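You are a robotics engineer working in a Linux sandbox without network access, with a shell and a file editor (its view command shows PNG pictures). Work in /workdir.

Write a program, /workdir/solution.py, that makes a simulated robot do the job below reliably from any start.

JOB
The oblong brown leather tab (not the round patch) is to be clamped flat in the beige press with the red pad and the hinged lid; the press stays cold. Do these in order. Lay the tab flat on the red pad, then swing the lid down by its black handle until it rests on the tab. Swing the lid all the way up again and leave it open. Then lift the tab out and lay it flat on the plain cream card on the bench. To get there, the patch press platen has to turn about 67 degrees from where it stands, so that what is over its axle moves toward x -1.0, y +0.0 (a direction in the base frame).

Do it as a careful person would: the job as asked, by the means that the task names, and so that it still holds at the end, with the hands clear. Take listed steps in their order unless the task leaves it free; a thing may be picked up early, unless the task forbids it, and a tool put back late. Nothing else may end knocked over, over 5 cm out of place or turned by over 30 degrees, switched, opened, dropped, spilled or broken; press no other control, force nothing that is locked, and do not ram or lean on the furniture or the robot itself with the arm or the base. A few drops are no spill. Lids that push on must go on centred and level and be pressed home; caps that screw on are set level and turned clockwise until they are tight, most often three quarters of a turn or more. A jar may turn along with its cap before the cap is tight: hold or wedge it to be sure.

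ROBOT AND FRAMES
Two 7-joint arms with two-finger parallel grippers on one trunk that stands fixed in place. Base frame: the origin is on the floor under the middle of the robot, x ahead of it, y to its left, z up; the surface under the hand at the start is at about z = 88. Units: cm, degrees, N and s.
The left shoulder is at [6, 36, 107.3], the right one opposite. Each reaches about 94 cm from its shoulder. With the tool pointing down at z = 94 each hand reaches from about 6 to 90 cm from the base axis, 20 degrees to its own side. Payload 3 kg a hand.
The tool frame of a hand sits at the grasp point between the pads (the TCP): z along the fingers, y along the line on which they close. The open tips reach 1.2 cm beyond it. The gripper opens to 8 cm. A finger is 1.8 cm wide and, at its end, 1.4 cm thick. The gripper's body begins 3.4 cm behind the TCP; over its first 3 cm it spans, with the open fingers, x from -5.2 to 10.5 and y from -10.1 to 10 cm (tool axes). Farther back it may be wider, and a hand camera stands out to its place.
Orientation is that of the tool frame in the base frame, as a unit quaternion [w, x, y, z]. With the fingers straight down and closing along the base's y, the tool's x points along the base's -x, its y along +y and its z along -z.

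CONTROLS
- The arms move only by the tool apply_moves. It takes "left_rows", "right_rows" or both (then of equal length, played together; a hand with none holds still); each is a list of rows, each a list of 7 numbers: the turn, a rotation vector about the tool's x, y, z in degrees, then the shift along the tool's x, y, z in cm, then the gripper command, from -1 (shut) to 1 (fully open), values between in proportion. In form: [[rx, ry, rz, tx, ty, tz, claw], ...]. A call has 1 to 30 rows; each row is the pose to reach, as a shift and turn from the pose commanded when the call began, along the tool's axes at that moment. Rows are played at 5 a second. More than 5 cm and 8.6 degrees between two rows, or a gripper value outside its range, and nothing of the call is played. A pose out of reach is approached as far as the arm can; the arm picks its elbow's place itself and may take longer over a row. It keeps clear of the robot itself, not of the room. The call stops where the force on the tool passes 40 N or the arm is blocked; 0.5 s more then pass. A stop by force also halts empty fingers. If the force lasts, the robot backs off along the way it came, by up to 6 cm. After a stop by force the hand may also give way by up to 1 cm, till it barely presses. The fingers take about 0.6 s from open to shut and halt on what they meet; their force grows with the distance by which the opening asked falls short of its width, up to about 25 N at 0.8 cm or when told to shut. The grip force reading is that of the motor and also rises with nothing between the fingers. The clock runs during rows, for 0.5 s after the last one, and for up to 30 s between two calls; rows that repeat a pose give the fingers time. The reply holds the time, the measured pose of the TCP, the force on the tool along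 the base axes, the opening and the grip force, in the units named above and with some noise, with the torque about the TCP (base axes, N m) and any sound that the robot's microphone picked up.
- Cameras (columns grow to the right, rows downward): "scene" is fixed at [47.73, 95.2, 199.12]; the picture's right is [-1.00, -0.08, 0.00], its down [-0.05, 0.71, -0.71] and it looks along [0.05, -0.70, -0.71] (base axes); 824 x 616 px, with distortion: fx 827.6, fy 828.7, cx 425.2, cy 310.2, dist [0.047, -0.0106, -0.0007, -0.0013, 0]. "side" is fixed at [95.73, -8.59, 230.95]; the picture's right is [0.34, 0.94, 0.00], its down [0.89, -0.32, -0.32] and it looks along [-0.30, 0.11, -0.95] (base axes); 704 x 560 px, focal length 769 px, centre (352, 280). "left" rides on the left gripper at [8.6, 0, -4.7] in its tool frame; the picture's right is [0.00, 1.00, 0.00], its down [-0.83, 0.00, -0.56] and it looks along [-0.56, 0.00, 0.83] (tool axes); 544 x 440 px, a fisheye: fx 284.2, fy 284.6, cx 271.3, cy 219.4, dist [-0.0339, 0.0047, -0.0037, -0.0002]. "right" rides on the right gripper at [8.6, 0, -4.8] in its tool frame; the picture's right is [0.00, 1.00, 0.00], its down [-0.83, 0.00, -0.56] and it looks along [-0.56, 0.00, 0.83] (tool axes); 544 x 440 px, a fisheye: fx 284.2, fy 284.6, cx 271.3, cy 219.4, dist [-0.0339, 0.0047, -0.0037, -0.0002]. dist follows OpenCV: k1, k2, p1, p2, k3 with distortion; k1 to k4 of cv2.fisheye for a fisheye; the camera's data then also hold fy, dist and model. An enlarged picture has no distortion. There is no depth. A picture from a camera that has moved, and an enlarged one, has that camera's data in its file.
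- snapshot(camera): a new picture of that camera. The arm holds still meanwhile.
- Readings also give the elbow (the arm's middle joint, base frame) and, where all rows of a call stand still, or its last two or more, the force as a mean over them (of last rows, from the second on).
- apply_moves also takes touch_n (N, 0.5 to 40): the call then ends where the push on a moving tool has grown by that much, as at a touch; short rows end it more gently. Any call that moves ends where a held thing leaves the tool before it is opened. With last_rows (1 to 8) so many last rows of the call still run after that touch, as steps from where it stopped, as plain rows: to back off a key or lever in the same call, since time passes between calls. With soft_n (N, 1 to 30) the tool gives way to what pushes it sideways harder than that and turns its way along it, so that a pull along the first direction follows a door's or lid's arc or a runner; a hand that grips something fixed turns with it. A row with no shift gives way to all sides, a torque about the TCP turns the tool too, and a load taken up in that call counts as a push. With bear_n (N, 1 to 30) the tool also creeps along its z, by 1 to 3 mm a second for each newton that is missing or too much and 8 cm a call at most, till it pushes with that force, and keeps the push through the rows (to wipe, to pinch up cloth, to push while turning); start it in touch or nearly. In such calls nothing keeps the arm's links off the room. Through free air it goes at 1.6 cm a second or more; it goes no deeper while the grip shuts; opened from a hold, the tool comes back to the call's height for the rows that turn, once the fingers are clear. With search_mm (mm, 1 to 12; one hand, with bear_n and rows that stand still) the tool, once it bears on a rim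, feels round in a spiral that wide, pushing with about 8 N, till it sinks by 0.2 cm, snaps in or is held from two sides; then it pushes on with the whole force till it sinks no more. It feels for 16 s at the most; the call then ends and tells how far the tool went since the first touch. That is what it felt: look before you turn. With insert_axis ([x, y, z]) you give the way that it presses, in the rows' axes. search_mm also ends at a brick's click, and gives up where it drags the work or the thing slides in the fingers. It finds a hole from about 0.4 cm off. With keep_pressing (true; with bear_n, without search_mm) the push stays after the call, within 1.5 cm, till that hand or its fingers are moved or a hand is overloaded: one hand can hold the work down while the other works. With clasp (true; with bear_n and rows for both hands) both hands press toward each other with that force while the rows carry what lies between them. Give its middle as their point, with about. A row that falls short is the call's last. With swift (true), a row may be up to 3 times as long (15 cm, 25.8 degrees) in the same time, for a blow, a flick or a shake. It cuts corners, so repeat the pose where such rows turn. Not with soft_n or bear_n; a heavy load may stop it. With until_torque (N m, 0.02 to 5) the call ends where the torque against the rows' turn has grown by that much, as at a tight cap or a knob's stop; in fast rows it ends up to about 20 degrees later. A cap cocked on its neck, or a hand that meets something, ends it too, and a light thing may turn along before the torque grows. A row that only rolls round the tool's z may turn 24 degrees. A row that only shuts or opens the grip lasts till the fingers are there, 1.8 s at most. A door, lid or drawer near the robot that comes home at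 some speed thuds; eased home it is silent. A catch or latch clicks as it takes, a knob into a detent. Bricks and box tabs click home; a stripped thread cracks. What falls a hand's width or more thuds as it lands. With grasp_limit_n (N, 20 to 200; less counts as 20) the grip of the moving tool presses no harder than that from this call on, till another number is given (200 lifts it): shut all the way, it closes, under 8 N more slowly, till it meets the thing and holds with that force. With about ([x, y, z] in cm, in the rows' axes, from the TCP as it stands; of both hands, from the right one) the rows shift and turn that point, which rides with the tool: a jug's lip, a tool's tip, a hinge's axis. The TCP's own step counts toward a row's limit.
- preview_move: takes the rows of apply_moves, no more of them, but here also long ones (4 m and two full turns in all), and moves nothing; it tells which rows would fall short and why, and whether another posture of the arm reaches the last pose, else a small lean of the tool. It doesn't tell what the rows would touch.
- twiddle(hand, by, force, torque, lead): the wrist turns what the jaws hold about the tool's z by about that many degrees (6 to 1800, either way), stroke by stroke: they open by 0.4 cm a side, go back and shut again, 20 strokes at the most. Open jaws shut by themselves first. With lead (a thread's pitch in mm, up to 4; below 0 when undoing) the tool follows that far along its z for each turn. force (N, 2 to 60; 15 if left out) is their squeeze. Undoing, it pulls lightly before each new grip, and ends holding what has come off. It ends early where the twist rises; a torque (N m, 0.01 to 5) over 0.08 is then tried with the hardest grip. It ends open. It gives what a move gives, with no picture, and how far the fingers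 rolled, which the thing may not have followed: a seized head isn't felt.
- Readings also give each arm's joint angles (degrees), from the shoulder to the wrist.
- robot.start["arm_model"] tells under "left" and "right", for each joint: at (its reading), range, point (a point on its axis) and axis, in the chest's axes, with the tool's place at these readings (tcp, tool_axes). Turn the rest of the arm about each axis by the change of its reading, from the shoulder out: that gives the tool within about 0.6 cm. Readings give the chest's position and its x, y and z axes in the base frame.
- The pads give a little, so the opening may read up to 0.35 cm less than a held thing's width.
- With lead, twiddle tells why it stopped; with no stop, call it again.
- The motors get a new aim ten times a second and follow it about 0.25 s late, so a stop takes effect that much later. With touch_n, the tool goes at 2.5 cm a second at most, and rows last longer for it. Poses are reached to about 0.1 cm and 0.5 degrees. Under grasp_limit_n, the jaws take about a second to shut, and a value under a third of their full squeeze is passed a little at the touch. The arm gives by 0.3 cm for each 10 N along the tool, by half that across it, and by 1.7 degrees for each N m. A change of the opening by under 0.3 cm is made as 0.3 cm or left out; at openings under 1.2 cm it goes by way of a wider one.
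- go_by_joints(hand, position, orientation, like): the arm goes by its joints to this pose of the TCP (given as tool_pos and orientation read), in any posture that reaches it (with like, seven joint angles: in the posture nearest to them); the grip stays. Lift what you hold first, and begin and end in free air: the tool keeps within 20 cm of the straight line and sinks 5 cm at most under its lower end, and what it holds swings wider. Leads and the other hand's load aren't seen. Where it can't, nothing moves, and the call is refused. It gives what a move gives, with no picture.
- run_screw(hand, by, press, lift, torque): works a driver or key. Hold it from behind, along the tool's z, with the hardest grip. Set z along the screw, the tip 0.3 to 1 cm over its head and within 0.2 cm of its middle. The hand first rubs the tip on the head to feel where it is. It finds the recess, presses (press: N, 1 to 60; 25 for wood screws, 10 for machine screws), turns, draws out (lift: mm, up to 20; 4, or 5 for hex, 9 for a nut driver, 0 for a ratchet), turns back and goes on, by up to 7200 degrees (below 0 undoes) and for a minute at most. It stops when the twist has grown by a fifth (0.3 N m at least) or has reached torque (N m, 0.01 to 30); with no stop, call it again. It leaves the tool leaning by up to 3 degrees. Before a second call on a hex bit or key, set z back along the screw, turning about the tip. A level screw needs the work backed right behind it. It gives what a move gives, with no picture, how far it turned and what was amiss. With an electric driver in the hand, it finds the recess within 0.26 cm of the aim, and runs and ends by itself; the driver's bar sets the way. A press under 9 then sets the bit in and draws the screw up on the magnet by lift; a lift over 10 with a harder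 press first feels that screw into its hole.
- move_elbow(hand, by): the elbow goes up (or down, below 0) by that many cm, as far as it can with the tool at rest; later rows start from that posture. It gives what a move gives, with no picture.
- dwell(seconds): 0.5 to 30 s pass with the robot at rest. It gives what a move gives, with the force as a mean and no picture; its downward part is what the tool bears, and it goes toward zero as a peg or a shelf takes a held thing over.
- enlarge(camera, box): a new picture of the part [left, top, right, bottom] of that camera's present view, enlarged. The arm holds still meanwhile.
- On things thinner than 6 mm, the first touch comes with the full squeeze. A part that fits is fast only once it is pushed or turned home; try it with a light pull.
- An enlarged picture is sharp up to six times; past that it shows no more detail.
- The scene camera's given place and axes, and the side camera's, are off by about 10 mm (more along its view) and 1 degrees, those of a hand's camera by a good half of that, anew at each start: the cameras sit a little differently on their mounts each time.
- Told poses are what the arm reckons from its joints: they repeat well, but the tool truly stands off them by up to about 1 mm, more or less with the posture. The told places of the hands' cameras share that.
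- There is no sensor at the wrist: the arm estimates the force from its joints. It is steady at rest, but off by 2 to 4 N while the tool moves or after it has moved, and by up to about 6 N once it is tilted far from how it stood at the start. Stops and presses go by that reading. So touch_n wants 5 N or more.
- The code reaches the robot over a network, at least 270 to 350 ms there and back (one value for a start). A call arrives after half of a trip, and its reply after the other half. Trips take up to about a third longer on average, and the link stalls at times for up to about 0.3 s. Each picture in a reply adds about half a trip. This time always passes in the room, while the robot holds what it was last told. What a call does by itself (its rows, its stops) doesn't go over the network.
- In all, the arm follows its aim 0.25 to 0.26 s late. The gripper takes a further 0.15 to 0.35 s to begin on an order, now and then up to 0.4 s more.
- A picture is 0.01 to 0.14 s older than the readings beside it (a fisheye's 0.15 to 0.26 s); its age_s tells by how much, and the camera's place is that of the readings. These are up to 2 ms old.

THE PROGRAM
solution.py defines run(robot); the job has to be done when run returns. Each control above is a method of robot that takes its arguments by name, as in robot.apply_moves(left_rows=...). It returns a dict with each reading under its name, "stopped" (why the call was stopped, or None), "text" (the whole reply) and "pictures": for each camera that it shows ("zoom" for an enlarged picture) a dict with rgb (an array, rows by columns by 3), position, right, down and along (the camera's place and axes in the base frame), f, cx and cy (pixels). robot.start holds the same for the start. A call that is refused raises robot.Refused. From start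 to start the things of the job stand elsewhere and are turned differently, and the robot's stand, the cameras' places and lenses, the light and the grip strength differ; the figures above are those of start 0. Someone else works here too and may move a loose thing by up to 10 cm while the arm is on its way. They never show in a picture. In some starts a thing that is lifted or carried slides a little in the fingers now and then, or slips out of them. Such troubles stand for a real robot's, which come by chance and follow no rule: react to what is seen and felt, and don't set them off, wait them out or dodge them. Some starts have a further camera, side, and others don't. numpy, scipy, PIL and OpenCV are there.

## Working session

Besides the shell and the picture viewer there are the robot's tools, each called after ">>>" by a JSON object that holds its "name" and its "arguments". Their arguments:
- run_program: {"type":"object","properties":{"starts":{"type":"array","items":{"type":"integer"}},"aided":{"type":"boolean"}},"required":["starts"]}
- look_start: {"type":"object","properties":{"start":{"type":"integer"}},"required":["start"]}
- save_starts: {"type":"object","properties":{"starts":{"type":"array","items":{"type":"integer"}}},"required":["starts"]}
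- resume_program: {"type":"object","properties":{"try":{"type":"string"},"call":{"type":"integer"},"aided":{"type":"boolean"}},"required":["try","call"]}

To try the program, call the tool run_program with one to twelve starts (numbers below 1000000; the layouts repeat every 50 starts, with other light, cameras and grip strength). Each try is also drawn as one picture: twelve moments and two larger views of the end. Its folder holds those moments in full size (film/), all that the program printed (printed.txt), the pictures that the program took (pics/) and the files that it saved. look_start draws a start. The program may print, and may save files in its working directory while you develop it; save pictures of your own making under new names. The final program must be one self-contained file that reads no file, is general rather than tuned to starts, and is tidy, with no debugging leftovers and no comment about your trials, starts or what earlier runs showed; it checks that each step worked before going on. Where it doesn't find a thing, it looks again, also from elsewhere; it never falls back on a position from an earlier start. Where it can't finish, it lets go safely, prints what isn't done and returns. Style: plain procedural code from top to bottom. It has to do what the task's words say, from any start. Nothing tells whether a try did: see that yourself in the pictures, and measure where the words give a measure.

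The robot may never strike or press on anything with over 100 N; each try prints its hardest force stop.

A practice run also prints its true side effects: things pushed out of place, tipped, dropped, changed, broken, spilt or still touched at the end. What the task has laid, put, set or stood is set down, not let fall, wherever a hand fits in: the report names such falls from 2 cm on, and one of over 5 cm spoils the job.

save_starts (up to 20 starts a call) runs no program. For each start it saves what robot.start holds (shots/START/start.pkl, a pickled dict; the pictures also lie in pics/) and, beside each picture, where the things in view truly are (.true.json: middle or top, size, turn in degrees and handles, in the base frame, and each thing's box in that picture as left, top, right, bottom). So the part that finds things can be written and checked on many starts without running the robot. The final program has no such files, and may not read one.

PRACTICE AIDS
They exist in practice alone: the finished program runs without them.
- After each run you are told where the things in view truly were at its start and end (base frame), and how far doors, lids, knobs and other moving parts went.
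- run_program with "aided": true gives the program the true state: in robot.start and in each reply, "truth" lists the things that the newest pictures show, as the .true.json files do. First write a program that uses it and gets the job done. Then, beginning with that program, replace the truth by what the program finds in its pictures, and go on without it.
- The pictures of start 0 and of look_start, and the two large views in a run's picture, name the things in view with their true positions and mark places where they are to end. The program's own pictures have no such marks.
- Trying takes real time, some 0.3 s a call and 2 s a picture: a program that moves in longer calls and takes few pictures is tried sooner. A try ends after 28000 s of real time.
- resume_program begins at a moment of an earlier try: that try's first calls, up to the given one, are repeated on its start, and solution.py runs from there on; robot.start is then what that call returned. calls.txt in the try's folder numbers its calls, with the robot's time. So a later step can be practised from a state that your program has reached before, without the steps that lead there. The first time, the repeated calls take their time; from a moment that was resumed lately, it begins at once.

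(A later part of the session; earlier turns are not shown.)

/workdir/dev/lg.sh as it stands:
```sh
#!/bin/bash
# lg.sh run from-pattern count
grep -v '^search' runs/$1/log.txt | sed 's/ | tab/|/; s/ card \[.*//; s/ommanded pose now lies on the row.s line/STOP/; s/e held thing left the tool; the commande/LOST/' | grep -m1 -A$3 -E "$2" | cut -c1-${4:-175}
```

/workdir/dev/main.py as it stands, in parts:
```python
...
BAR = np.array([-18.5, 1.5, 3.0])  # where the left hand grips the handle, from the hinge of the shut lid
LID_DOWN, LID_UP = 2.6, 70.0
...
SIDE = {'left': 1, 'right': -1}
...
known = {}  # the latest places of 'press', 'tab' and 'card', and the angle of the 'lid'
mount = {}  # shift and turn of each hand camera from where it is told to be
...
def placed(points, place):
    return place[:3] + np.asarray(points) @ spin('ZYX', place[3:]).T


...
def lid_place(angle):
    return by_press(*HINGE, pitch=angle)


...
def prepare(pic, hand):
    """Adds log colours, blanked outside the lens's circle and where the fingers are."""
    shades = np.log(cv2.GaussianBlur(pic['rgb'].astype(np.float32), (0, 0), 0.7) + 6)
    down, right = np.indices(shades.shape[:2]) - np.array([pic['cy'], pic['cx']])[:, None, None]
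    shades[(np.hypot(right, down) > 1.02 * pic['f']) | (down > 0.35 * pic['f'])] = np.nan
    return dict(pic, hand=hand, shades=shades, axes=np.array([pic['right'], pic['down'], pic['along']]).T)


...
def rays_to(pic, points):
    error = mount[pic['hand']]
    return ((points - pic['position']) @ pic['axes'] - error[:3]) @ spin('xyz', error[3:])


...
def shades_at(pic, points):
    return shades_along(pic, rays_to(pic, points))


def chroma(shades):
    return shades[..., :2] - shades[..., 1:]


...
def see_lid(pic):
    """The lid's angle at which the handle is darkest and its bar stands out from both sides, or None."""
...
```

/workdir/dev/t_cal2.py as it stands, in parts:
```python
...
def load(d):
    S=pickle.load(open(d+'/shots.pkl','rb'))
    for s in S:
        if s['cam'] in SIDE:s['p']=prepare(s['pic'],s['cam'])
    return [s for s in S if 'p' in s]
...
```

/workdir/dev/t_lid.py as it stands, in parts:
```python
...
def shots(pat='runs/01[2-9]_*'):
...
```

>>> {"name": "run_program", "arguments": {"starts": [1544,1608,1186,1237,1288,1339,1390,1442,1493,1598], "aided": true}}

```text
start 1544: the program ran to its end; ended at 211 s after 131 calls; force stops 0; side effects: none; picture: runs/026_start1544/film.png
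truly, at the start (base frame, cm): leather tab middle [45.0, 31.5, 88.2], turned 21.0 degrees; patch press pad top [77.0, 2.1, 93.2], turned -90.0 degrees; patch press platen middle [81.9, 2.1, 107.8], turned to 69.6 degrees (shut 0.0, open 70.0); laundry card middle [56.8, 18.8, 88.0], turned -179.0 degrees
truly, at the end (base frame, cm): leather tab middle [75.7, 2.1, 93.5], turned 160.0 degrees; patch press pad top [77.0, 2.1, 93.2], turned -90.0 degrees; patch press platen middle [76.9, 2.1, 95.8], turned to 2.9 degrees (shut 0.0, open 70.0); laundry card middle [56.8, 18.8, 88.0], turned -179.0 degrees
truly, parts that move: patch press platen turns from 0 (shut) to 70 (open) degrees: 69.6 at the start, 2.5 to 69.6 on the way, 2.9 at the end; patch press heat dial turns from 0 (shut) to 180 (open) degrees: 0 at the start, 0 to 0 on the way, 0 at the end; kitchen scale tare button slides from 0 (shut) to 2 (open) mm: -0 at the start, -0 to -0 on the way, -0 at the end; eyelet press lever turns from 0 (shut) to 28 (open) degrees: -0 at the start, -0 to -0 on the way, -0 at the end; battery tester test button slides from 0 (shut) to 3 (open) mm: -0 at the start, -0 to -0 on the way, -0 at the end; yarn winder turning plate turns from 0 (shut) to 360 (open) degrees: -0 at the start, -0 to -0 on the way, -0 at the end
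Stopped because the lid did not go all the way. Not done: swing the lid down onto it, swing the lid up, lay the tab on the card.
t 211.2 picks 1 pulls 4 slides 0 lost 0 unseen 0

start 1608: the program ran to its end; ended at 295 s after 193 calls; force stops 0; side effects: none; picture: runs/026_start1608/film.png
truly, at the start (base frame, cm): leather tab middle [51.6, 6.5, 88.2], turned -142.0 degrees; patch press pad top [77.0, 2.1, 93.2], turned -90.0 degrees; patch press platen middle [81.9, 2.1, 107.8], turned to 69.6 degrees (shut 0.0, open 70.0); laundry card middle [55.6, 47.1, 88.0], turned 73.0 degrees
truly, at the end (base frame, cm): leather tab middle [76.0, 2.1, 93.5], turned -20.0 degrees; patch press pad top [77.4, 2.1, 93.2], turned -90.0 degrees; patch press platen middle [77.4, 2.1, 95.8], turned to 2.8 degrees (shut 0.0, open 70.0); laundry card middle [55.6, 47.1, 88.0], turned 73.0 degrees
truly, parts that move: patch press platen turns from 0 (shut) to 70 (open) degrees: 69.6 at the start, 2.5 to 69.6 on the way, 2.8 at the end; patch press heat dial turns from 0 (shut) to 180 (open) degrees: 0 at the start, 0 to 0 on the way, 0 at the end; kitchen scale tare button slides from 0 (shut) to 2 (open) mm: -0 at the start, -0 to -0 on the way, -0 at the end; eyelet press lever turns from 0 (shut) to 28 (open) degrees: -0 at the start, -0 to -0 on the way, -0 at the end; battery tester test button slides from 0 (shut) to 3 (open) mm: -0 at the start, -0 to -0 on the way, -0 at the end; label printer print button slides from 0 (shut) to 3 (open) mm: -0 at the start, -0 to -0 on the way, -0 at the end; yarn winder turning plate turns from 0 (shut) to 360 (open) degrees: -0 at the start, -0 to -0 on the way, -0 at the end
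Stopped because the lid did not go all the way. Not done: swing the lid down onto it, swing the lid up, lay the tab on the card.
t 294.7 picks 4 pulls 4 slides 1 lost 2 unseen 0

start 1186: the program ran to its end; ended at 345 s after 213 calls; force stops 0; side effects: none; picture: runs/026_start1186/film.png
truly, at the start (base frame, cm): leather tab middle [50.6, -2.9, 88.2], turned -118.0 degrees; patch press pad top [82.0, -7.9, 93.2], turned -90.0 degrees; patch press platen middle [86.9, -7.9, 107.8], turned to 69.6 degrees (shut 0.0, open 70.0); laundry card middle [49.0, 16.1, 88.0], turned 29.0 degrees
truly, at the end (base frame, cm): leather tab middle [48.9, 16.2, 88.3], turned -151.0 degrees; patch press pad top [82.1, -8.0, 93.2], turned -89.0 degrees; patch press platen middle [87.1, -7.9, 107.8], turned to 69.9 degrees (shut 0.0, open 70.0); laundry card middle [49.0, 16.1, 88.0], turned 29.0 degrees
truly, parts that move: patch press platen turns from 0 (shut) to 70 (open) degrees: 69.6 at the start, 2.4 to 70 on the way, 69.9 at the end; patch press heat dial turns from 0 (shut) to 180 (open) degrees: 0 at the start, 0 to 0 on the way, 0 at the end; kitchen scale tare button slides from 0 (shut) to 2 (open) mm: -0 at the start, -0 to -0 on the way, -0 at the end; eyelet press lever turns from 0 (shut) to 28 (open) degrees: -0 at the start, -0 to -0 on the way, -0 at the end; yarn winder turning plate turns from 0 (shut) to 360 (open) degrees: -0 at the start, -0 to -0 on the way, -0 at the end; label printer print button slides from 0 (shut) to 3 (open) mm: -0 at the start, -0 to -0 on the way, -0 at the end; battery tester test button slides from 0 (shut) to 3 (open) mm: -0 at the start, -0 to -0 on the way, -0 at the end
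The tab was clamped and lies on the card; the press is open.
t 344.6 picks 4 pulls 2 slides 0 lost 2 unseen 0

start 1237: the program ran to its end; ended at 248 s after 161 calls; force stops 0; side effects: none; picture: runs/026_start1237/film.png
truly, at the start (base frame, cm): leather tab middle [41.9, 19.3, 88.2], turned 173.0 degrees; patch press pad top [77.0, -2.9, 93.2], turned -90.0 degrees; patch press platen middle [81.9, -2.9, 107.8], turned to 69.6 degrees (shut 0.0, open 70.0); laundry card middle [56.3, 43.9, 88.0], turned -70.0 degrees
truly, at the end (base frame, cm): leather tab middle [56.4, 44.0, 88.3], turned -70.0 degrees; patch press pad top [77.0, -2.9, 93.2], turned -90.0 degrees; patch press platen middle [82.0, -2.9, 107.8], turned to 69.9 degrees (shut 0.0, open 70.0); laundry card middle [56.3, 43.9, 88.0], turned -70.0 degrees
truly, parts that move: patch press platen turns from 0 (shut) to 70 (open) degrees: 69.6 at the start, 2.5 to 70 on the way, 69.9 at the end; patch press heat dial turns from 0 (shut) to 180 (open) degrees: 0 at the start, 0 to 0 on the way, 0 at the end; kitchen scale tare button slides from 0 (shut) to 2 (open) mm: -0 at the start, -0 to -0 on the way, -0 at the end; eyelet press lever turns from 0 (shut) to 28 (open) degrees: -0 at the start, -0 to -0 on the way, -0 at the end; battery tester test button slides from 0 (shut) to 3 (open) mm: -0 at the start, -0 to -0 on the way, -0 at the end; label printer print button slides from 0 (shut) to 3 (open) mm: -0 at the start, -0 to -0 on the way, -0 at the end; yarn winder turning plate turns from 0 (shut) to 360 (open) degrees: -0 at the start, -0 to -0 on the way, -0 at the end; yarn winder crank turns from 0 (shut) to 360 (open) degrees: -0 at the start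, -0 to -0 on the way, -0 at the end
The tab was clamped and lies on the card; the press is open.
t 247.6 picks 2 pulls 2 slides 0 lost 0 unseen 0

start 1288: the program ran to its end; ended at 250 s after 160 calls; force stops 0; side effects: none; picture: runs/026_start1288/film.png
truly, at the start (base frame, cm): leather tab middle [54.4, 7.9, 88.2], turned -57.0 degrees; patch press pad top [77.0, -7.9, 93.2], turned -90.0 degrees; patch press platen middle [81.9, -7.9, 107.8], turned to 69.6 degrees (shut 0.0, open 70.0); laundry card middle [46.8, 39.0, 88.0], turned 146.0 degrees
truly, at the end (base frame, cm): leather tab middle [46.7, 39.1, 88.3], turned -34.0 degrees; patch press pad top [77.0, -7.9, 93.2], turned -90.0 degrees; patch press platen middle [82.0, -7.9, 107.8], turned to 69.9 degrees (shut 0.0, open 70.0); laundry card middle [46.8, 39.0, 88.0], turned 146.0 degrees
truly, parts that move: patch press platen turns from 0 (shut) to 70 (open) degrees: 69.6 at the start, 2.4 to 70 on the way, 69.9 at the end; patch press heat dial turns from 0 (shut) to 180 (open) degrees: 0 at the start, 0 to 0 on the way, 0 at the end; kitchen scale tare button slides from 0 (shut) to 2 (open) mm: -0 at the start, -0 to -0 on the way, -0 at the end; eyelet press lever turns from 0 (shut) to 28 (open) degrees: -0 at the start, -0 to -0 on the way, -0 at the end; battery tester test button slides from 0 (shut) to 3 (open) mm: -0 at the start, -0 to -0 on the way, -0 at the end; yarn winder turning plate turns from 0 (shut) to 360 (open) degrees: -0 at the start, -0 to -0 on the way, -0 at the end; label printer print button slides from 0 (shut) to 3 (open) mm: -0 at the start, -0 to -0 on the way, -0 at the end; yarn winder crank turns from 0 (shut) to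 360 (open) degrees: -0 at the start, -0 to -0 on the way, -0 at the end
The tab was clamped and lies on the card; the press is open.
t 249.7 picks 2 pulls 2 slides 0 lost 0 unseen 0

start 1339: the program ran to its end; ended at 308 s after 209 calls; force stops 0; side effects: none; picture: runs/026_start1339/film.png
truly, at the start (base frame, cm): leather tab middle [54.4, 11.4, 88.2], turned -1.0 degrees; patch press pad top [77.0, -7.9, 93.2], turned -90.0 degrees; patch press platen middle [81.9, -7.9, 107.8], turned to 69.6 degrees (shut 0.0, open 70.0); laundry card middle [53.6, 33.5, 88.0], turned 98.0 degrees
truly, at the end (base frame, cm): leather tab middle [53.5, 33.5, 88.3], turned -83.0 degrees; patch press pad top [77.0, -7.9, 93.2], turned -90.0 degrees; patch press platen middle [82.0, -7.9, 107.8], turned to 69.9 degrees (shut 0.0, open 70.0); laundry card middle [53.6, 33.5, 88.0], turned 98.0 degrees
truly, parts that move: patch press platen turns from 0 (shut) to 70 (open) degrees: 69.6 at the start, 2.6 to 70 on the way, 69.9 at the end; patch press heat dial turns from 0 (shut) to 180 (open) degrees: 0 at the start, 0 to 0 on the way, 0 at the end; kitchen scale tare button slides from 0 (shut) to 2 (open) mm: -0 at the start, -0 to -0 on the way, -0 at the end; eyelet press lever turns from 0 (shut) to 28 (open) degrees: -0 at the start, -0 to -0 on the way, -0 at the end; battery tester test button slides from 0 (shut) to 3 (open) mm: -0 at the start, -0 to -0 on the way, -0 at the end; label printer print button slides from 0 (shut) to 3 (open) mm: -0 at the start, -0 to -0 on the way, -0 at the end; yarn winder turning plate turns from 0 (shut) to 360 (open) degrees: -0 at the start, -0 to -0 on the way, -0 at the end; yarn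 winder crank turns from 0 (shut) to 360 (open) degrees: -0 at the start, -0 to -0 on the way, -0 at the end
The tab was clamped and lies on the card; the press is open.
t 307.4 picks 4 pulls 2 slides 0 lost 2 unseen 0

start 1390: the program ran to its end; ended at 267 s after 177 calls; force stops 0; side effects: none; picture: runs/026_start1390/film.png
truly, at the start (base frame, cm): leather tab middle [42.6, 5.1, 88.2], turned 151.0 degrees; patch press pad top [77.0, -7.9, 93.2], turned -90.0 degrees; patch press platen middle [81.9, -7.9, 107.8], turned to 69.6 degrees (shut 0.0, open 70.0); laundry card middle [43.4, 30.6, 88.0], turned 150.0 degrees
truly, at the end (base frame, cm): leather tab middle [43.2, 30.6, 88.3], turned 150.0 degrees; patch press pad top [77.0, -7.9, 93.2], turned -90.0 degrees; patch press platen middle [82.0, -7.9, 107.8], turned to 70.0 degrees (shut 0.0, open 70.0); laundry card middle [43.4, 30.6, 88.0], turned 150.0 degrees
truly, parts that move: patch press platen turns from 0 (shut) to 70 (open) degrees: 69.6 at the start, 2.5 to 70 on the way, 70 at the end; patch press heat dial turns from 0 (shut) to 180 (open) degrees: 0 at the start, 0 to 0 on the way, 0 at the end; kitchen scale tare button slides from 0 (shut) to 2 (open) mm: -0 at the start, -0 to -0 on the way, -0 at the end; eyelet press lever turns from 0 (shut) to 28 (open) degrees: -0 at the start, -0 to -0 on the way, -0 at the end; battery tester test button slides from 0 (shut) to 3 (open) mm: -0 at the start, -0 to -0 on the way, -0 at the end; yarn winder turning plate turns from 0 (shut) to 360 (open) degrees: -0 at the start, -0 to -0 on the way, -0 at the end; label printer print button slides from 0 (shut) to 3 (open) mm: -0 at the start, -0 to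 -0 on the way, -0 at the end; yarn winder crank turns from 0 (shut) to 360 (open) degrees: -0 at the start, -0 to -0 on the way, -0 at the end
The tab was clamped and lies on the card; the press is open.
t 266.5 picks 3 pulls 2 slides 0 lost 0 unseen 0

start 1442: the program ran to its end; ended at 245 s after 160 calls; force stops 0; side effects: none; picture: runs/026_start1442/film.png
truly, at the start (base frame, cm): leather tab middle [41.5, 9.4, 88.2], turned 99.0 degrees; patch press pad top [77.0, -7.9, 93.2], turned -90.0 degrees; patch press platen middle [81.9, -7.9, 107.8], turned to 69.6 degrees (shut 0.0, open 70.0); laundry card middle [58.4, 31.9, 88.0], turned -12.0 degrees
truly, at the end (base frame, cm): leather tab middle [58.3, 31.9, 88.3], turned 168.0 degrees; patch press pad top [77.0, -7.9, 93.2], turned -90.0 degrees; patch press platen middle [82.0, -7.9, 107.8], turned to 69.9 degrees (shut 0.0, open 70.0); laundry card middle [58.4, 31.9, 88.0], turned -12.0 degrees
truly, parts that move: patch press platen turns from 0 (shut) to 70 (open) degrees: 69.6 at the start, 2.4 to 70 on the way, 69.9 at the end; patch press heat dial turns from 0 (shut) to 180 (open) degrees: 0 at the start, 0 to 0 on the way, 0 at the end; kitchen scale tare button slides from 0 (shut) to 2 (open) mm: -0 at the start, -0 to -0 on the way, -0 at the end; eyelet press lever turns from 0 (shut) to 28 (open) degrees: -0 at the start, -0 to -0 on the way, -0 at the end; battery tester test button slides from 0 (shut) to 3 (open) mm: -0 at the start, -0 to -0 on the way, -0 at the end; label printer print button slides from 0 (shut) to 3 (open) mm: -0 at the start, -0 to -0 on the way, -0 at the end; yarn winder turning plate turns from 0 (shut) to 360 (open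) degrees: -0 at the start, -0 to -0 on the way, -0 at the end; yarn winder crank turns from 0 (shut) to 360 (open) degrees: -0 at the start, -0 to -0 on the way, -0 at the end
The tab was clamped and lies on the card; the press is open.
t 244.7 picks 2 pulls 2 slides 0 lost 0 unseen 0

start 1493: the program ran to its end; ended at 258 s after 160 calls; force stops 0; side effects: none; picture: runs/026_start1493/film.png
truly, at the start (base frame, cm): leather tab middle [52.1, 6.0, 88.2], turned -34.0 degrees; patch press pad top [77.0, -7.9, 93.2], turned -90.0 degrees; patch press platen middle [81.9, -7.9, 107.8], turned to 69.6 degrees (shut 0.0, open 70.0); laundry card middle [51.8, 19.5, 88.0], turned -93.0 degrees
truly, at the end (base frame, cm): leather tab middle [51.8, 19.7, 88.3], turned -92.0 degrees; patch press pad top [77.0, -7.9, 93.2], turned -90.0 degrees; patch press platen middle [82.0, -7.9, 107.8], turned to 69.9 degrees (shut 0.0, open 70.0); laundry card middle [51.8, 19.5, 88.0], turned -93.0 degrees
truly, parts that move: patch press platen turns from 0 (shut) to 70 (open) degrees: 69.6 at the start, 2.4 to 70 on the way, 69.9 at the end; patch press heat dial turns from 0 (shut) to 180 (open) degrees: 0 at the start, 0 to 0 on the way, 0 at the end; kitchen scale tare button slides from 0 (shut) to 2 (open) mm: -0 at the start, -0 to -0 on the way, -0 at the end; eyelet press lever turns from 0 (shut) to 28 (open) degrees: -0 at the start, -0 to -0 on the way, -0 at the end; battery tester test button slides from 0 (shut) to 3 (open) mm: -0 at the start, -0 to -0 on the way, -0 at the end; yarn winder turning plate turns from 0 (shut) to 360 (open) degrees: -0 at the start, -0 to -0 on the way, -0 at the end; yarn winder crank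 turns from 0 (shut) to 360 (open) degrees: -0 at the start, -0 to -0 on the way, -0 at the end; label printer print button slides from 0 (shut) to 3 (open) mm: -0 at the start, -0 to -0 on the way, -0 at the end
The tab was clamped and lies on the card; the press is open.
t 258.0 picks 2 pulls 2 slides 0 lost 0 unseen 0

start 1598: the program ran to its end; ended at 244 s after 161 calls; force stops 0; side effects: none; picture: runs/026_start1598/film.png
truly, at the start (base frame, cm): leather tab middle [42.7, 5.7, 88.2], turned 163.0 degrees; patch press pad top [77.0, -12.9, 93.2], turned -90.0 degrees; patch press platen middle [81.9, -12.9, 107.8], turned to 69.6 degrees (shut 0.0, open 70.0); laundry card middle [41.8, 26.6, 88.0], turned 114.0 degrees
truly, at the end (base frame, cm): leather tab middle [41.7, 26.7, 88.3], turned -66.0 degrees; patch press pad top [77.0, -12.9, 93.2], turned -90.0 degrees; patch press platen middle [82.0, -12.9, 107.8], turned to 69.9 degrees (shut 0.0, open 70.0); laundry card middle [41.8, 26.6, 88.0], turned 114.0 degrees
truly, parts that move: patch press platen turns from 0 (shut) to 70 (open) degrees: 69.6 at the start, 2.5 to 70 on the way, 69.9 at the end; patch press heat dial turns from 0 (shut) to 180 (open) degrees: 0 at the start, 0 to 0 on the way, 0 at the end; kitchen scale tare button slides from 0 (shut) to 2 (open) mm: -0 at the start, -0 to -0 on the way, -0 at the end; eyelet press lever turns from 0 (shut) to 28 (open) degrees: -0 at the start, -0 to -0 on the way, -0 at the end; battery tester test button slides from 0 (shut) to 3 (open) mm: -0 at the start, -0 to -0 on the way, -0 at the end; yarn winder turning plate turns from 0 (shut) to 360 (open) degrees: -0 at the start, -0 to -0 on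 the way, -0 at the end; label printer print button slides from 0 (shut) to 3 (open) mm: -0 at the start, -0 to -0 on the way, -0 at the end; yarn winder crank turns from 0 (shut) to 360 (open) degrees: -0 at the start, -0 to -0 on the way, -0 at the end
The tab was clamped and lies on the card; the press is open.
t 244.1 picks 2 pulls 2 slides 0 lost 0 unseen 0
```

```bash
cd /workdir && python3 dev/audit.py 026 | cut -c1-260; bash dev/lg.sh 026_start1544 'swing_lid|see_lid' 34 170
```

```text
026_start1186 Fl3 Fr10 pick(27,0) pad+ re0.66@90 pull+ pull+ pick(27,0) LOST@138 card- pick(27,0) LOST@166 card- pick(27,0) card+
026_start1237 Fl4 Fr9 pick(27,0) pad+ re0.74@91 pull+ pull+ pick(27,0) card+
026_start1288 Fl4 Fr15 pick(27,0) pad+ re0.75@90 pull+ pull+ pick(27,0) card+
026_start1339 Fl3 Fr12 pick(27,0) LOST@67 pad- pick(27,0) pad+ re0.87@115 pull+ pull+ pick(27,0) LOST@163 card- pick(27,0) card+
026_start1390 Fl3 Fr12 pickNONE@58 pick(27,0) pad+ re0.70@107 pull+ pull+ pick(27,0) card+
026_start1442 Fl3 Fr14 pick(27,0) pad+ re0.69@90 pull+ pull+ pick(27,0) card+
026_start1493 Fl4 Fr10 pick(27,0) pad+ re0.78@90 pull+ pull+ pick(27,0) card+
026_start1544 Fl23 Fr3 pick(27,0) pad+ NOLID@85 F12@95 le0.72@95 pull+ F23@105 le0.70@105 pull- pull- pull-
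026_start1598 Fl4 Fr11 pick(27,0) pad+ pull+ pull+ pick(27,0) card+
026_start1608 Fl15 Fr3 pick(27,2.4) LOST@68 TD0.93@68 LOST@69 pad- pickNONE@83 F14@99 SLIDE@101 pickNONE@101 pick(27,0) pad+ F12@147 le0.72@147 pull+ F15@157 pull- pull- pull- NOLID@183
see_lid  -> None (0.2s)
choose  -> (array([ 80.9,   7.4, 125.6]), array([-98.,  18.,  25.]), '', 1) (0.0s)
   #89 t137.1 l n1  [80.9, 7.29, 125.43] e0.16 F [-1.3, 1.2, 1.4] w 3.2 q [24, 35, -9, 51, 19, 66, -80] | [75.8, 2.1, 93.4] y160.0 t0 lid 69.6
   #91 snap 17
see_lid  -> 69.40000000000006 (0.2s)
look_at_lid  -> 69.40000000000006 (0.4s)
   #92 t144.7 l n15 T [84.48, 4.02, 117.06] e0.14 F [-1.4, 1.6, 1.8] w 3.2 q [24, 47, -8, 44, 19, 62, -79] | [75.8, 2.1, 93.4] y160.0 t0 lid 69.6
   #93 t146.3 l n2  [84.48, 4.03, 117.14] e0.08 F [0.1, 2.7, 2.9] w 1.8 q [24, 46, -8, 45, 19, 61, -79] | [75.8, 2.1, 93.4] y160.0 t0 lid 69.5
   #94 t151.8 l n23  [70.87, 3.99, 105.03] e0.21 F [-0.9, 6.7, 3.1] w 1.8 q [33, 20, -7, 105, 23, 26, -86] | [75.8, 2.1, 93.4] y160.0 t0 lid 12.0
   #95 t153.1 l n2  [70.13, 3.97, 102.74] e0.72 F [-5.3, 10.9, 0.0] w 1.8 q [33, 21, -6, 108, 24, 23, -87] | [75.8, 2.1, 93.4] y160.0 t0 lid 4.5
   #96 t156.5 l n15 T [70.01, 3.96, 102.09] e1.36 F [-1.6, 4.1, 3.2] w 1.8 q [32, 21, -5, 109, 25, 21, -88] STOP| [75.8, 2.1, 93.5] y160.0 t1 lid 2.5
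   dwell [44.87, -41.92, 132.01] [1.9, 0.2, 0.7] [-2.4, 4.8, 2.9] tab [75.8, 2.1, 93.5] y160.0 t1 lid 2.5
   #98 t160.1 l n2  [70.01, 3.96, 102.09] e0.00 F [-0.6, 2.6, 2.4] w 3.2 q [32, 21, -5, 109, 25, 21, -88] | [75.8, 2.1, 93.5] y160.0 t1 lid 2.9
   #99 t162.4 l n7  [67.2, 6.3, 108.02] e0.07 F [-0.3, 2.8, 1.8] w 3.2 q [32, 11, -7, 114, 21, 26, -85] | [75.8, 2.1, 93.5] y160.0 t1 lid 2.9
pull_lid 2.6 -> True (0.1s)
choose  -> (array([ 67.3,   6.2, 108. ]), array([-99.,  18.,  26.]), '', 1) (0.0s)
   #101 t163.9 l n1  [67.31, 6.17, 108.05] e0.05 F [-1.5, 1.9, 2.0] w 3.2 q [32, 11, -7, 114, 21, 26, -85] | [75.8, 2.1, 93.5] y160.0 t1 lid 2.9
   #103 snap 18
see_lid  -> 7.200000000000008 (0.1s)
look_at_lid  -> 7.200000000000008 (0.2s)
   #104 t169.3 l n9 T [70.32, 3.8, 103.31] e0.19 F [-4.6, 3.7, -1.4] w 3.27 q [31, 20, -5, 107, 23, 23, -86] | [75.7, 2.1, 93.5] y160.0 t2 lid 2.7
   #105 t171.0 l n2  [69.69, 3.76, 103.0] e0.70 F [-21.1, 8.2, 1.4] w 1.77 q [32, 20, -5, 108, 23, 24, -86] | [75.7, 2.1, 93.6] y160.0 t2 lid 2.8
   #106 t172.4 l n16 T [69.68, 3.76, 102.94] e2.18 F [-6.8, 3.4, 1.6] w 1.77 q [31, 20, -5, 108, 23, 24, -86] STOP| [75.7, 2.1, 93.5] y160.0 t1 lid 2.6
   #107 t173.8 l n16 T [69.67, 3.76, 102.91] e2.22 F [-2.8, 1.3, 1.6] w 1.77 q [31, 20, -5, 108, 23, 24, -86] STOP| [75.7, 2.1, 93.5] y160.0 t1 lid 2.5
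   #108 t175.1 l n16 T [69.66, 3.75, 102.9] e2.21 F [-2.1, 0.6, 1.3] w 1.77 q [31, 20, -4, 108, 23, 23, -86] STOP| [75.7, 2.1, 93.5] y160.0 t1 lid 2.5
   dwell [44.86, -41.95, 131.97] [0.1, 2.1, 1.1] [-2.5, 0.8, 1.4] tab [75.7, 2.1, 93.5] y160.0 t1 lid 2.5
   #110 t178.8 l n2  [69.66, 3.75, 102.9] e0.00 F [-2.0, 0.8, 1.3] w 3.17 q [31, 20, -4, 108, 23, 23, -86] | [75.7, 2.1, 93.5] y160.0 t1 lid 2.9
   #111 t181.2 l n8  [67.09, 6.15, 108.9] e0.12 F [1.4, -0.2, 0.6] w 3.17 q [31, 10, -6, 113, 20, 28, -84] | [75.7, 2.1, 93.5] y160.0 t1 lid 2.9
pull_lid 2.6 -> False (0.2s)
choose  -> (array([ 67.4,   6.2, 108.7]), array([-99.,  18.,  26.]), '', 1) (0.0s)
   #113 t182.7 l n1  [67.34, 6.14, 108.75] e0.09 F [-0.9, 1.9, 2.0] w 3.17 q [31, 11, -6, 113, 19, 28, -84] | [75.7, 2.1, 93.5] y160.0 t1 lid 2.9
   #115 snap 19
see_lid  -> 8.500000000000009 (0.1s)
look_at_lid  -> 8.500000000000009 (0.2s)
   #116 t188.6 l n9 T [70.24, 3.87, 104.18] e0.39 F [-4.4, 2.7, 1.7] w 3.25 q [30, 20, -4, 107, 22, 24, -85] STOP| [75.7, 2.1, 93.5] y160.0 t1 lid 2.6
```

```bash
cd /workdir && cat > /tmp/v.py <<'E'
import sys;sys.path.insert(0,'dev')
import pickle,cv2,numpy as np,main as M
from main import *
def proj(pic,P):
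    r=rays_to(pic,P);return cv2.fisheye.projectPoints(r.reshape(-1,1,3),np.zeros(3),np.zeros(3),np.array([[pic['f'],0,pic['cx']],[0,pic['fy'],pic['cy']],[0,0,1]]),np.array(pic['dist']))[0].reshape(-1,2)
out=[]
for a in sys.argv[1:]:
    run,k=a.split(':');s=pickle.load(open(f'runs/{run}/shots.pkl','rb'))[int(k)]
    known.update(s['known']);mount.update(s['mount']);pic=prepare(s['pic'],s['cam'])
    t=[x for x in s['truth'] if x['name']=='patch press platen'][0]['now']
    im=np.ascontiguousarray(pic['rgb'][...,::-1])
    for p in proj(pic,placed([[BAR[0],y,BAR[2]] for y in np.linspace(-3,3,7)]+[[-17.3,y,z] for z in(-.8,1.5) for y in(-5,5)],lid_place(t))):cv2.circle(im,tuple(np.round(p).astype(int).tolist()),2,(0,255,0),-1)
    cv2.putText(im,f"{a} {t} -> {see_lid(pic)}"[:40],(5,20),0,.6,(0,255,255),2);out.append(im)
out+=[0*im]*(len(out)%2)
cv2.imwrite('/tmp/v.png',np.vstack([np.hstack(out[i:i+2]) for i in range(0,len(out),2)]))
E
python3 /tmp/v.py 026_start1544:16 026_start1544:18 026_start1237:16 026_start1237:17
```

```text
(no output)
```

View /tmp/v.png

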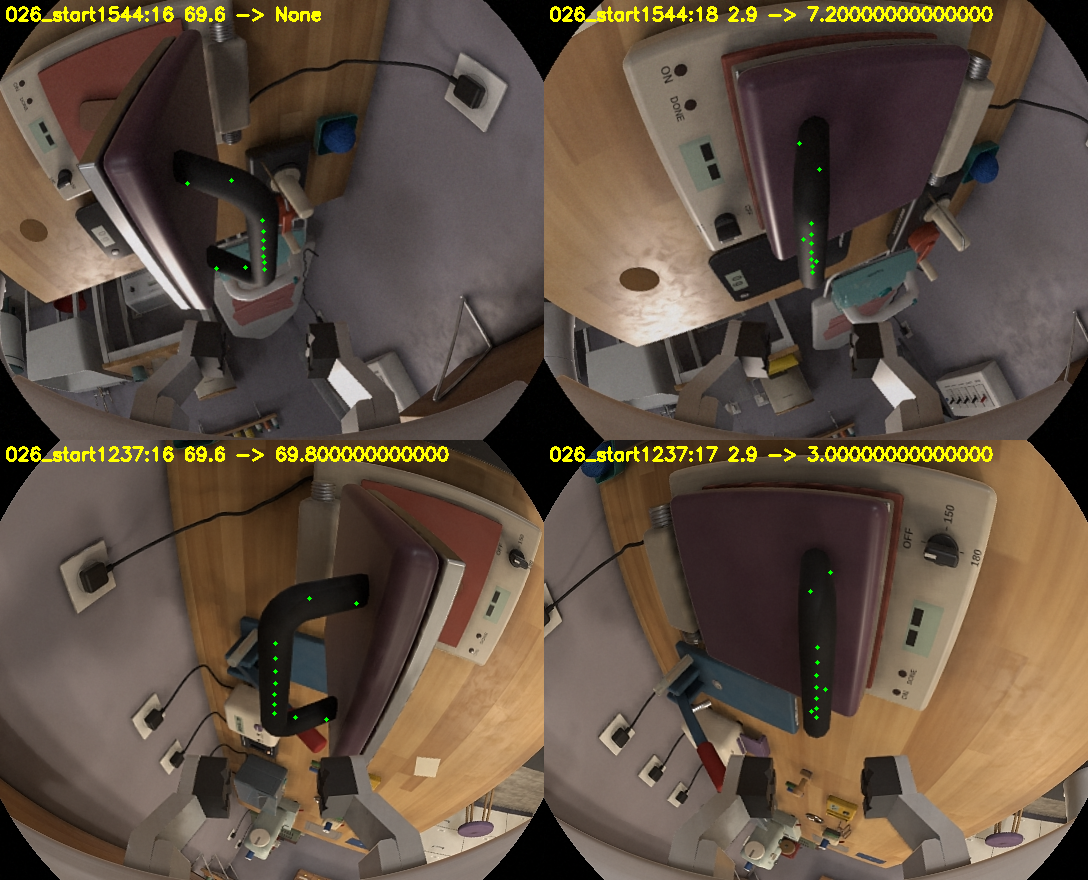

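```bash
cd /workdir && bash dev/lg.sh 026_start1608 '#6[2-4] ' 62 165 | grep -v '^fit\|snap\|look_closely'; python3 - <<'E'
import pickle
for r in('026_start1608','026_start1186'):
    S=pickle.load(open(f'/workdir/runs/{r}/shots.pkl','rb'));last=None
    for i,s in enumerate(S):
        t=[x for x in s['truth'] if x['name']=='patch press pad'][0];v=(t.get('top',t.get('centre')),t['yaw'])
        if v!=last:print(r,i,s['tag'],v);last=v
E
```

```text
   #62 t88.7 l n12 T [49.83, 5.15, 89.48] e0.44 F [0.5, 0.4, 2.5] w 6.5 q [6, 20, 24, 122, 21, 53, -128] STOP| [51.6, 6.5, 88.2] y-142.0 t0 lid 69.6
touch_down dz 0.14 -> True (0.0s)
   #63 t91.0 l n2  [49.82, 5.15, 89.48] e0.01 F [0.5, 0.1, 2.2] w 3.88 q [6, 20, 24, 122, 21, 53, -128] | [51.6, 6.5, 88.3] y-142.0 t0 lid 69.6
   #64 t92.1 l n1  [49.79, 5.15, 90.92] e0.07 F [0.7, -0.7, -0.3] w 3.88 q [5, 18, 24, 122, 22, 54, -128] | [51.6, 6.5, 89.7] y-142.0 t0 lid 69.6
pick_up  -> (27, 2.4) (0.2s)
choose  -> (array([77.9,  2.2, 94.5]), array([ 0., 27., -0.]), '', 24) (0.2s)
   #66 t98.2 l n23  [74.48, 2.68, 96.14] e0.11 F [0.1, 1.2, -0.5] w 3.88 q [43, 36, -19, 95, -4, 27, 32] | [72.3, 2.7, 95.0] y-2.0 t0 lid 69.6
   #67 t99.3 l n1  [77.92, 2.22, 96.04] e0.03 F [1.0, 0.3, -0.2] w 3.88 q [41, 42, -18, 84, -2, 32, 32] | [75.7, 2.2, 94.9] y0.0 t0 lid 69.6
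   #68 t100.8 l n1  [78.03, 2.22, 95.47] e0.09 F [2.2, -0.4, 0.3] w 2.53 q [40, 42, -18, 84, -2, 31, 32] LOST| [75.9, 2.2, 93.4] y0.0 t0 lid 69.6
touch_down dz 0.93 -> False (0.0s)
   #69 t101.6 l n2  [78.03, 2.21, 95.48] e0.01 F [2.4, -0.4, 0.2] w 0.0 q [40, 42, -18, 84, -2, 31, 32] LOST| [75.9, 2.2, 93.4] y0.0 t0 lid 69.6
   #70 t102.9 l n2  [78.03, 2.24, 98.52] e0.05 F [1.2, 1.1, -3.3] w 0.0 q [41, 40, -18, 83, -3, 34, 31] | [75.9, 2.2, 93.4] y0.0 t0 lid 69.6
put_down pad -> False (0.3s)
choose  -> (array([ 71.5,   3.4, 109.4]), array([-10.,  28.,   0.]), '', 8) (0.1s)
   #72 t106.1 l n8  [71.4, 3.36, 109.33] e0.12 F [-0.1, 1.4, -0.9] w 8.0 q [43, 20, -18, 98, -4, 36, 21] | [75.9, 2.2, 93.4] y0.0 t0 lid 69.6
choose  -> (array([ 69.5,   9.3, 113.4]), array([-40.,  28.,   0.]), '', 5) (0.0s)
   #76 t110.3 l n5  [69.53, 9.18, 113.36] e0.11 F [1.3, 0.5, -1.2] w 8.0 q [29, 10, -8, 105, 16, 38, -29] | [75.9, 2.2, 93.4] y0.0 t0 lid 69.6
locate tab -> [75.73  2.12 93.39  0.39  0.    0.  ] (0.7s)
choose  -> (array([75.7,  2.1, 94.5]), array([ 0., 27.,  0.]), (27, 0), 6) (0.0s)
   #80 t115.9 l n6  [69.92, 2.32, 104.57] e0.28 F [2.0, -0.8, -1.3] w 6.5 q [49, 23, -22, 101, -9, 35, 37] | [75.9, 2.2, 93.4] y0.0 t0 lid 69.6
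   #83 t120.5 l n5  [75.73, 2.03, 97.0] e0.10 F [1.4, 2.6, -0.2] w 6.5 q [43, 38, -19, 90, -4, 30, 35] | [80.5, -2.7, 93.4] y0.0 t0 lid 69.6
close_in  -> False (0.1s)
pick_up  -> None (0.2s)
choose  -> (array([ 71.8,   2.9, 114.6]), array([-11.,   8.,  -0.]), '', 9) (0.1s)
   #87 t125.9 l n9  [71.78, 2.8, 114.54] e0.09 F [0.9, 0.1, -0.4] w 8.0 q [36, 31, -13, 66, 5, 76, 13] | [80.5, -2.7, 93.4] y0.0 t0 lid 69.6
choose  -> (array([ 69.9,   5. , 107.9]), array([-26.,  28.,  -0.]), '', 5) (0.0s)
   #91 t130.2 l n5  [69.98, 5.0, 107.99] e0.14 F [-0.2, -0.3, 0.8] w 8.0 q [36, 16, -10, 106, 5, 30, -3] | [80.5, -2.7, 93.4] y0.0 t0 lid 69.6
locate tab -> [80.53 -2.75 93.39  0.75  0.    0.  ] (0.6s)
choose  -> None (0.0s)
choose  -> (array([77.7, -2.8, 95.1]), array([-20.,  31.,  -0.]), '', 5) (0.0s)
   #95 t135.5 l n5  [77.63, -2.76, 96.26] e0.10 F [-0.2, 2.4, -0.2] w 0.0 q [39, 43, -13, 83, 7, 24, 7] | [80.5, -2.7, 93.4] y0.0 t0 lid 69.6
   #96 t136.5 l n1  [77.74, -2.86, 95.98] e0.08 F [0.7, 2.3, 0.6] w 0.0 q [40, 44, -14, 83, 7, 24, 7] | [80.5, -2.7, 93.4] y0.0 t0 lid 69.6
   #98 t141.2 l n13 T [77.71, -2.78, 95.14] e0.39 F [0.4, 1.7, 2.4] w 0.0 q [39, 44, -13, 83, 7, 23, 7] STOP| [80.5, -2.7, 93.4] y0.0 t0 lid 69.6
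touch_down dz 0.09 -> True (0.0s)
   #99 t143.2 l n5  [77.73, -2.78, 95.14] e0.02 F [-4.8, 4.5, 12.8] w 0.0 q [39, 44, -13, 83, 7, 22, 7] | [80.5, -2.7, 93.4] y0.0 t0 lid 69.6
   #100 t146.8 l n13  [71.32, 3.08, 95.13] e0.11 F [5.4, -2.5, 6.5] w 0.0 q [40, 30, -13, 108, 6, 12, 4] | [74.5, 2.9, 93.4] y-1.0 t0 lid 69.5
   #101 t148.1 l n2  [69.78, 3.76, 97.19] e0.52 F [1.1, -0.2, -1.1] w 0.0 q [41, 26, -14, 111, 5, 13, 5] | [74.3, 3.0, 93.4] y-1.0 t0 lid 69.5
slide_clear  -> None (0.6s)
pick_up  -> None (0.7s)
choose  -> (array([ 70.2,   3.9, 108.8]), array([-11.,  18.,   0.]), '', 3) (0.0s)
   #103 t150.0 l n3  [70.21, 3.91, 108.93] e0.11 F [1.3, -0.2, -1.3] w 7.96 q [44, 21, -19, 93, 2, 49, 15] | [74.3, 3.0, 93.4] y-1.0 t0 lid 69.5
choose  -> (array([ 68.3,   8.1, 113.5]), array([-41.,  18.,   0.]), '', 4) (0.0s)
   #107 t154.8 l n4  [68.44, 8.15, 113.51] e0.14 F [0.3, 0.4, 0.3] w 7.96 q [35, 13, -13, 98, 11, 53, -23] | [74.3, 3.0, 93.4] y-1.0 t0 lid 69.5
locate tab -> [74.23  2.98 93.39 -0.53  0.    0.  ] (0.5s)
026_start1608 0 measure_press ([77.0, 2.1, 93.2], -90.0)
026_start1608 28 look_at_lid ([77.2, 2.1, 93.2], -90.0)
026_start1608 29 look_at_lid ([77.4, 2.1, 93.2], -90.0)
026_start1186 0 measure_press ([82.0, -7.9, 93.2], -90.0)
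026_start1186 19 look_at_lid ([82.1, -8.0, 93.2], -89.0)
```

```bash
cd /workdir && cat > /tmp/t2.py <<'E'
import sys;sys.path.insert(0,'dev')
import pickle,glob,cv2,numpy as np,main as M
from main import *
D=[]
for f in sorted(glob.glob('runs/02[1-6]_*/shots.pkl')):
    for i,s in enumerate(pickle.load(open(f,'rb'))):
        if s['tag']=='look_at_lid':
            s['id']=f"{f[5:-10]}:{i}";s['true']=[x for x in s['truth'] if x['name']=='patch press platen'][0]['now'];D.append(s)
pickle.dump(D,open('/tmp/lids.pkl','wb'));print(len(D),sum(s['cam']=='left' for s in D))
E
python3 /tmp/t2.py; cat > /tmp/t3.py <<'E'
import sys;sys.path.insert(0,'dev')
import pickle,glob,cv2,numpy as np,main as M
from main import *
D=pickle.load(open('/tmp/lids.pkl','rb'))
def variant(pic,ys,mode):
    side=SIDE[pic['hand']]
    found=[]
    for angle in np.arange(-2, LID_UP + 3, 0.2):
        lid = lid_place(angle)
        middle = placed([[BAR[0], y*side, BAR[2]] for y in np.linspace(*ys, 13)], lid)
        across = np.cross(middle[-1] - middle[0], middle[6] - pic['position'])
        strips = middle + np.array([-1.05, 1.05, -0.75, 0.75])[:, None, None] * across / np.linalg.norm(across)
        posts = placed([[[-17.3, y, z] for z in np.linspace(-0.8, 1.5, 13)] for y in (-5, 5)], lid)
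        sh=shades_at(pic, np.vstack([strips, posts]));bright = sh.max(-1)
        if np.isfinite(bright[:4]).all(0).sum() > 5:
            if mode==0:
                steps = np.nanmean(np.clip(bright[:2] - bright[2:4], -0.5, 0.5), 1)
                found.append((steps.sum() + steps.min() - 1.5 * np.nanmean(bright[2:]), steps.min(), angle))
            else:
                steps = np.nanmean(np.minimum(np.linalg.norm(sh[:2] - sh[2:4],axis=-1)/1.5, 0.5), 1)
                found.append((steps.sum() + steps.min() - mode * np.nanmean(bright[2:]), steps.min(), angle))
    return max(found, default=(0, 0, 0))
for ys,mode in (((-3,3),0),((-1,3.3),0),((0,3.3),0),((-3,3),.7),((-1,3.3),.7)):
    R={'left':[],'right':[]}
    for s in [s for s in D if s['cam']=='left']+[s for s in D if s['cam']=='right'][::2]:
        known.update(s['known']);mount.update(s['mount']);_,c,a=variant(prepare(s['pic'],s['cam']),ys,mode);R[s['cam']].append((a-s['true'],c))
    r=np.array(R['right']);print(ys,mode,'right err',r[:,0].min().round(1),r[:,0].max().round(1),'minc',r[:,1].min().round(2),'| left',' '.join(f'{e:.1f}/{c:.2f}' for e,c in R['left']))
E
python3 /tmp/t3.py
```

```text
145 12
(-3, 3) 0 right err -0.3 0.5 minc 0.16 | left -0.2/0.14 -0.2/0.24 4.3/0.18 5.7/0.21 5.9/0.16 6.5/0.16 -0.2/0.25 4.3/0.22 5.8/0.24 8.6/0.19 3.2/-0.00 9.2/0.17
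(-1, 3.3) 0 right err -0.4 0.5 minc 0.06 | left -0.2/0.33 -0.2/0.42 4.7/0.21 5.5/0.28 6.1/0.22 6.7/0.20 -0.0/0.46 -0.3/0.24 5.8/0.31 8.6/0.29 3.2/0.21 2.6/0.35
(0, 3.3) 0 right err -0.5 0.5 minc 0.16 | left -0.2/0.30 -0.2/0.48 4.1/0.36 5.5/0.40 7.9/0.37 8.1/0.37 -0.0/0.46 -0.3/0.26 1.0/0.28 8.6/0.31 3.4/0.28 2.6/0.37
(-3, 3) 0.7 right err -0.4 0.5 minc 0.28 | left -0.2/0.37 -0.2/0.37 0.1/0.29 5.7/0.32 1.1/0.36 1.1/0.37 -0.0/0.48 -0.1/0.28 1.2/0.32 2.4/0.32 3.2/0.34 2.6/0.34
(-1, 3.3) 0.7 right err -0.5 0.5 minc 0.22 | left -0.2/0.38 -0.2/0.36 4.3/0.38 5.5/0.37 6.1/0.31 1.3/0.37 -0.0/0.47 4.9/0.39 6.0/0.38 8.6/0.37 0.4/0.35 11.2/0.32
```

```bash
cd /workdir && cat > /tmp/t4.py <<'E'
import sys,warnings;sys.path.insert(0,'dev');warnings.simplefilter('ignore')
import pickle,glob,cv2,numpy as np,main as M
from main import *
D=pickle.load(open('/tmp/lids.pkl','rb'));A=np.arange(-2,73,.2)
X=[]
for s in D:
    known.update(s['known']);mount.update(s['mount']);pic=prepare(s['pic'],s['cam']);P=[]
    for angle in A:
        lid=lid_place(angle);rows=[]
        for ends,r in (([[BAR[0],y,BAR[2]] for y in np.linspace(-3,3,13)],1),*[([[-17.3+.0*z,y,z] for z in np.linspace(-.8,1.5,13)],1) for y in(-5,5)]):
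            m=placed(ends,lid);ac=np.cross(m[-1]-m[0],m[6]-pic['position'])
            rows.append(m+np.array([-1.05,1.05,-.75,.75,0])[:,None,None]*ac/np.linalg.norm(ac))
        P.append(rows)
    P=np.array(P);X.append(shades_at(pic,P.reshape(-1,13,3)).reshape(P.shape))
X=np.array(X);T=np.array([s['true'] for s in D]);L=np.array([s['cam']=='left' for s in D])
B=X.max(-1);ok=np.isfinite(B[:,:,0,:4]).all(2).sum(-1)>5
dark=np.nanmean(np.concatenate([B[:,:,0,2:4],B[:,:,1:,4]],2),(2,3))
grey=np.nanmean(np.linalg.norm(chroma(np.concatenate([X[:,:,0,2:5],X[:,:,1:,4]],2)),axis=-1),(2,3))
for cap in(.75,.45,.3):
  st=np.nanmean(np.minimum(np.linalg.norm(X[:,:,0,:2]-X[:,:,0,2:4],axis=-1),cap),-1)/cap
  for w in(0,.3,.6,1.2):
    sc=np.where(ok,st.sum(-1)+st.min(-1)-w*dark,-99);k=sc.argmax(1);e=A[k]-T
    rival=np.where(np.abs(A-T[:,None])>2,sc,-99).max(1);good=np.where(np.abs(A-T[:,None])<1,sc,-99).max(1)
    c=st.min(-1)[np.arange(len(k)),k]
    print(cap,w,'R',e[~L].min().round(1),e[~L].max().round(1),'margin',(good-rival)[~L].min().round(2),'minc',c[~L].min().round(2),'| L',e[L].round(1),(good-rival)[L].min().round(2))
E
python3 /tmp/t4.py
```

```text
0.75 0 R -20.4 23.5 margin -0.3 minc 0.67 | L [-20.6 -20.    4.3  -4.9  -4.9  -4.3  -0.2   4.3   6.   -2.    0.2  -2.6] -0.89
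0.75 0.3 R -0.5 17.7 margin -0.1 minc 0.65 | L [-20.6 -19.8   4.3  -4.9  -4.9  -4.3  -0.2   4.3   6.   -0.4   0.2   2.6] -0.95
0.75 0.6 R -0.5 0.7 margin 0.11 minc 0.56 | L [-0.2 -0.2  4.3  5.7 -4.7 -4.3 -0.2  4.3  6.  -0.4  0.2  2.6] -1.03
0.75 1.2 R -0.5 0.5 margin 0.53 minc 0.56 | L [-0.2 -0.2  0.1  5.7  1.1  1.1 -0.2 -0.1  1.2  2.4  3.2  2.6] -1.19
0.45 0 R -21.1 17.7 margin -0.23 minc 0.8 | L [-20.8 -20.2   0.5  -4.9  -3.5  -4.9 -21.2  -0.1  -3.2  -2.4  -2.8  -2. ] -0.81
0.45 0.3 R -0.6 0.5 margin 0.01 minc 0.8 | L [-0.4 -0.   0.5 -4.9 -3.5 -4.9 -0.2 -0.1 -3.2 -2.4 -2.8 -2. ] -0.79
0.45 0.6 R -0.6 0.5 margin 0.19 minc 0.8 | L [-0.4 -0.   0.5 -4.9 -3.5 -4.9 -0.2 -0.1 -3.2 -1.6  0.2  2.6] -0.81
0.45 1.2 R -0.5 0.5 margin 0.48 minc 0.8 | L [-0.4 -0.2  0.5 -4.9  1.1  0.9 -0.  -0.1  1.  -0.2  0.4  2.6] -0.97
0.3 0 R -21.2 21.7 margin -0.08 minc 0.96 | L [-20.8 -24.    0.5  -4.9  -4.9  -4.9 -21.2  -4.9  -3.6  -3.8  -3.4  -3.6] -0.5
0.3 0.3 R -0.6 0.5 margin 0.07 minc 0.96 | L [-0.  -0.2  0.5 -4.9 -3.3 -3.5 -0.  -4.9 -3.  -3.8 -2.6 -1.2] -0.42
0.3 0.6 R -0.6 0.5 margin 0.19 minc 0.95 | L [-0.  -0.2  0.5 -4.9  1.1 -3.5 -0.  -4.9  1.2  2.4  2.8  2.6] -0.4
0.3 1.2 R -0.5 0.5 margin 0.31 minc 0.95 | L [-0.  -0.2  0.3 -4.9  1.1  0.9 -0.  -0.5  1.2  2.4  2.8  2.6] -0.56
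```

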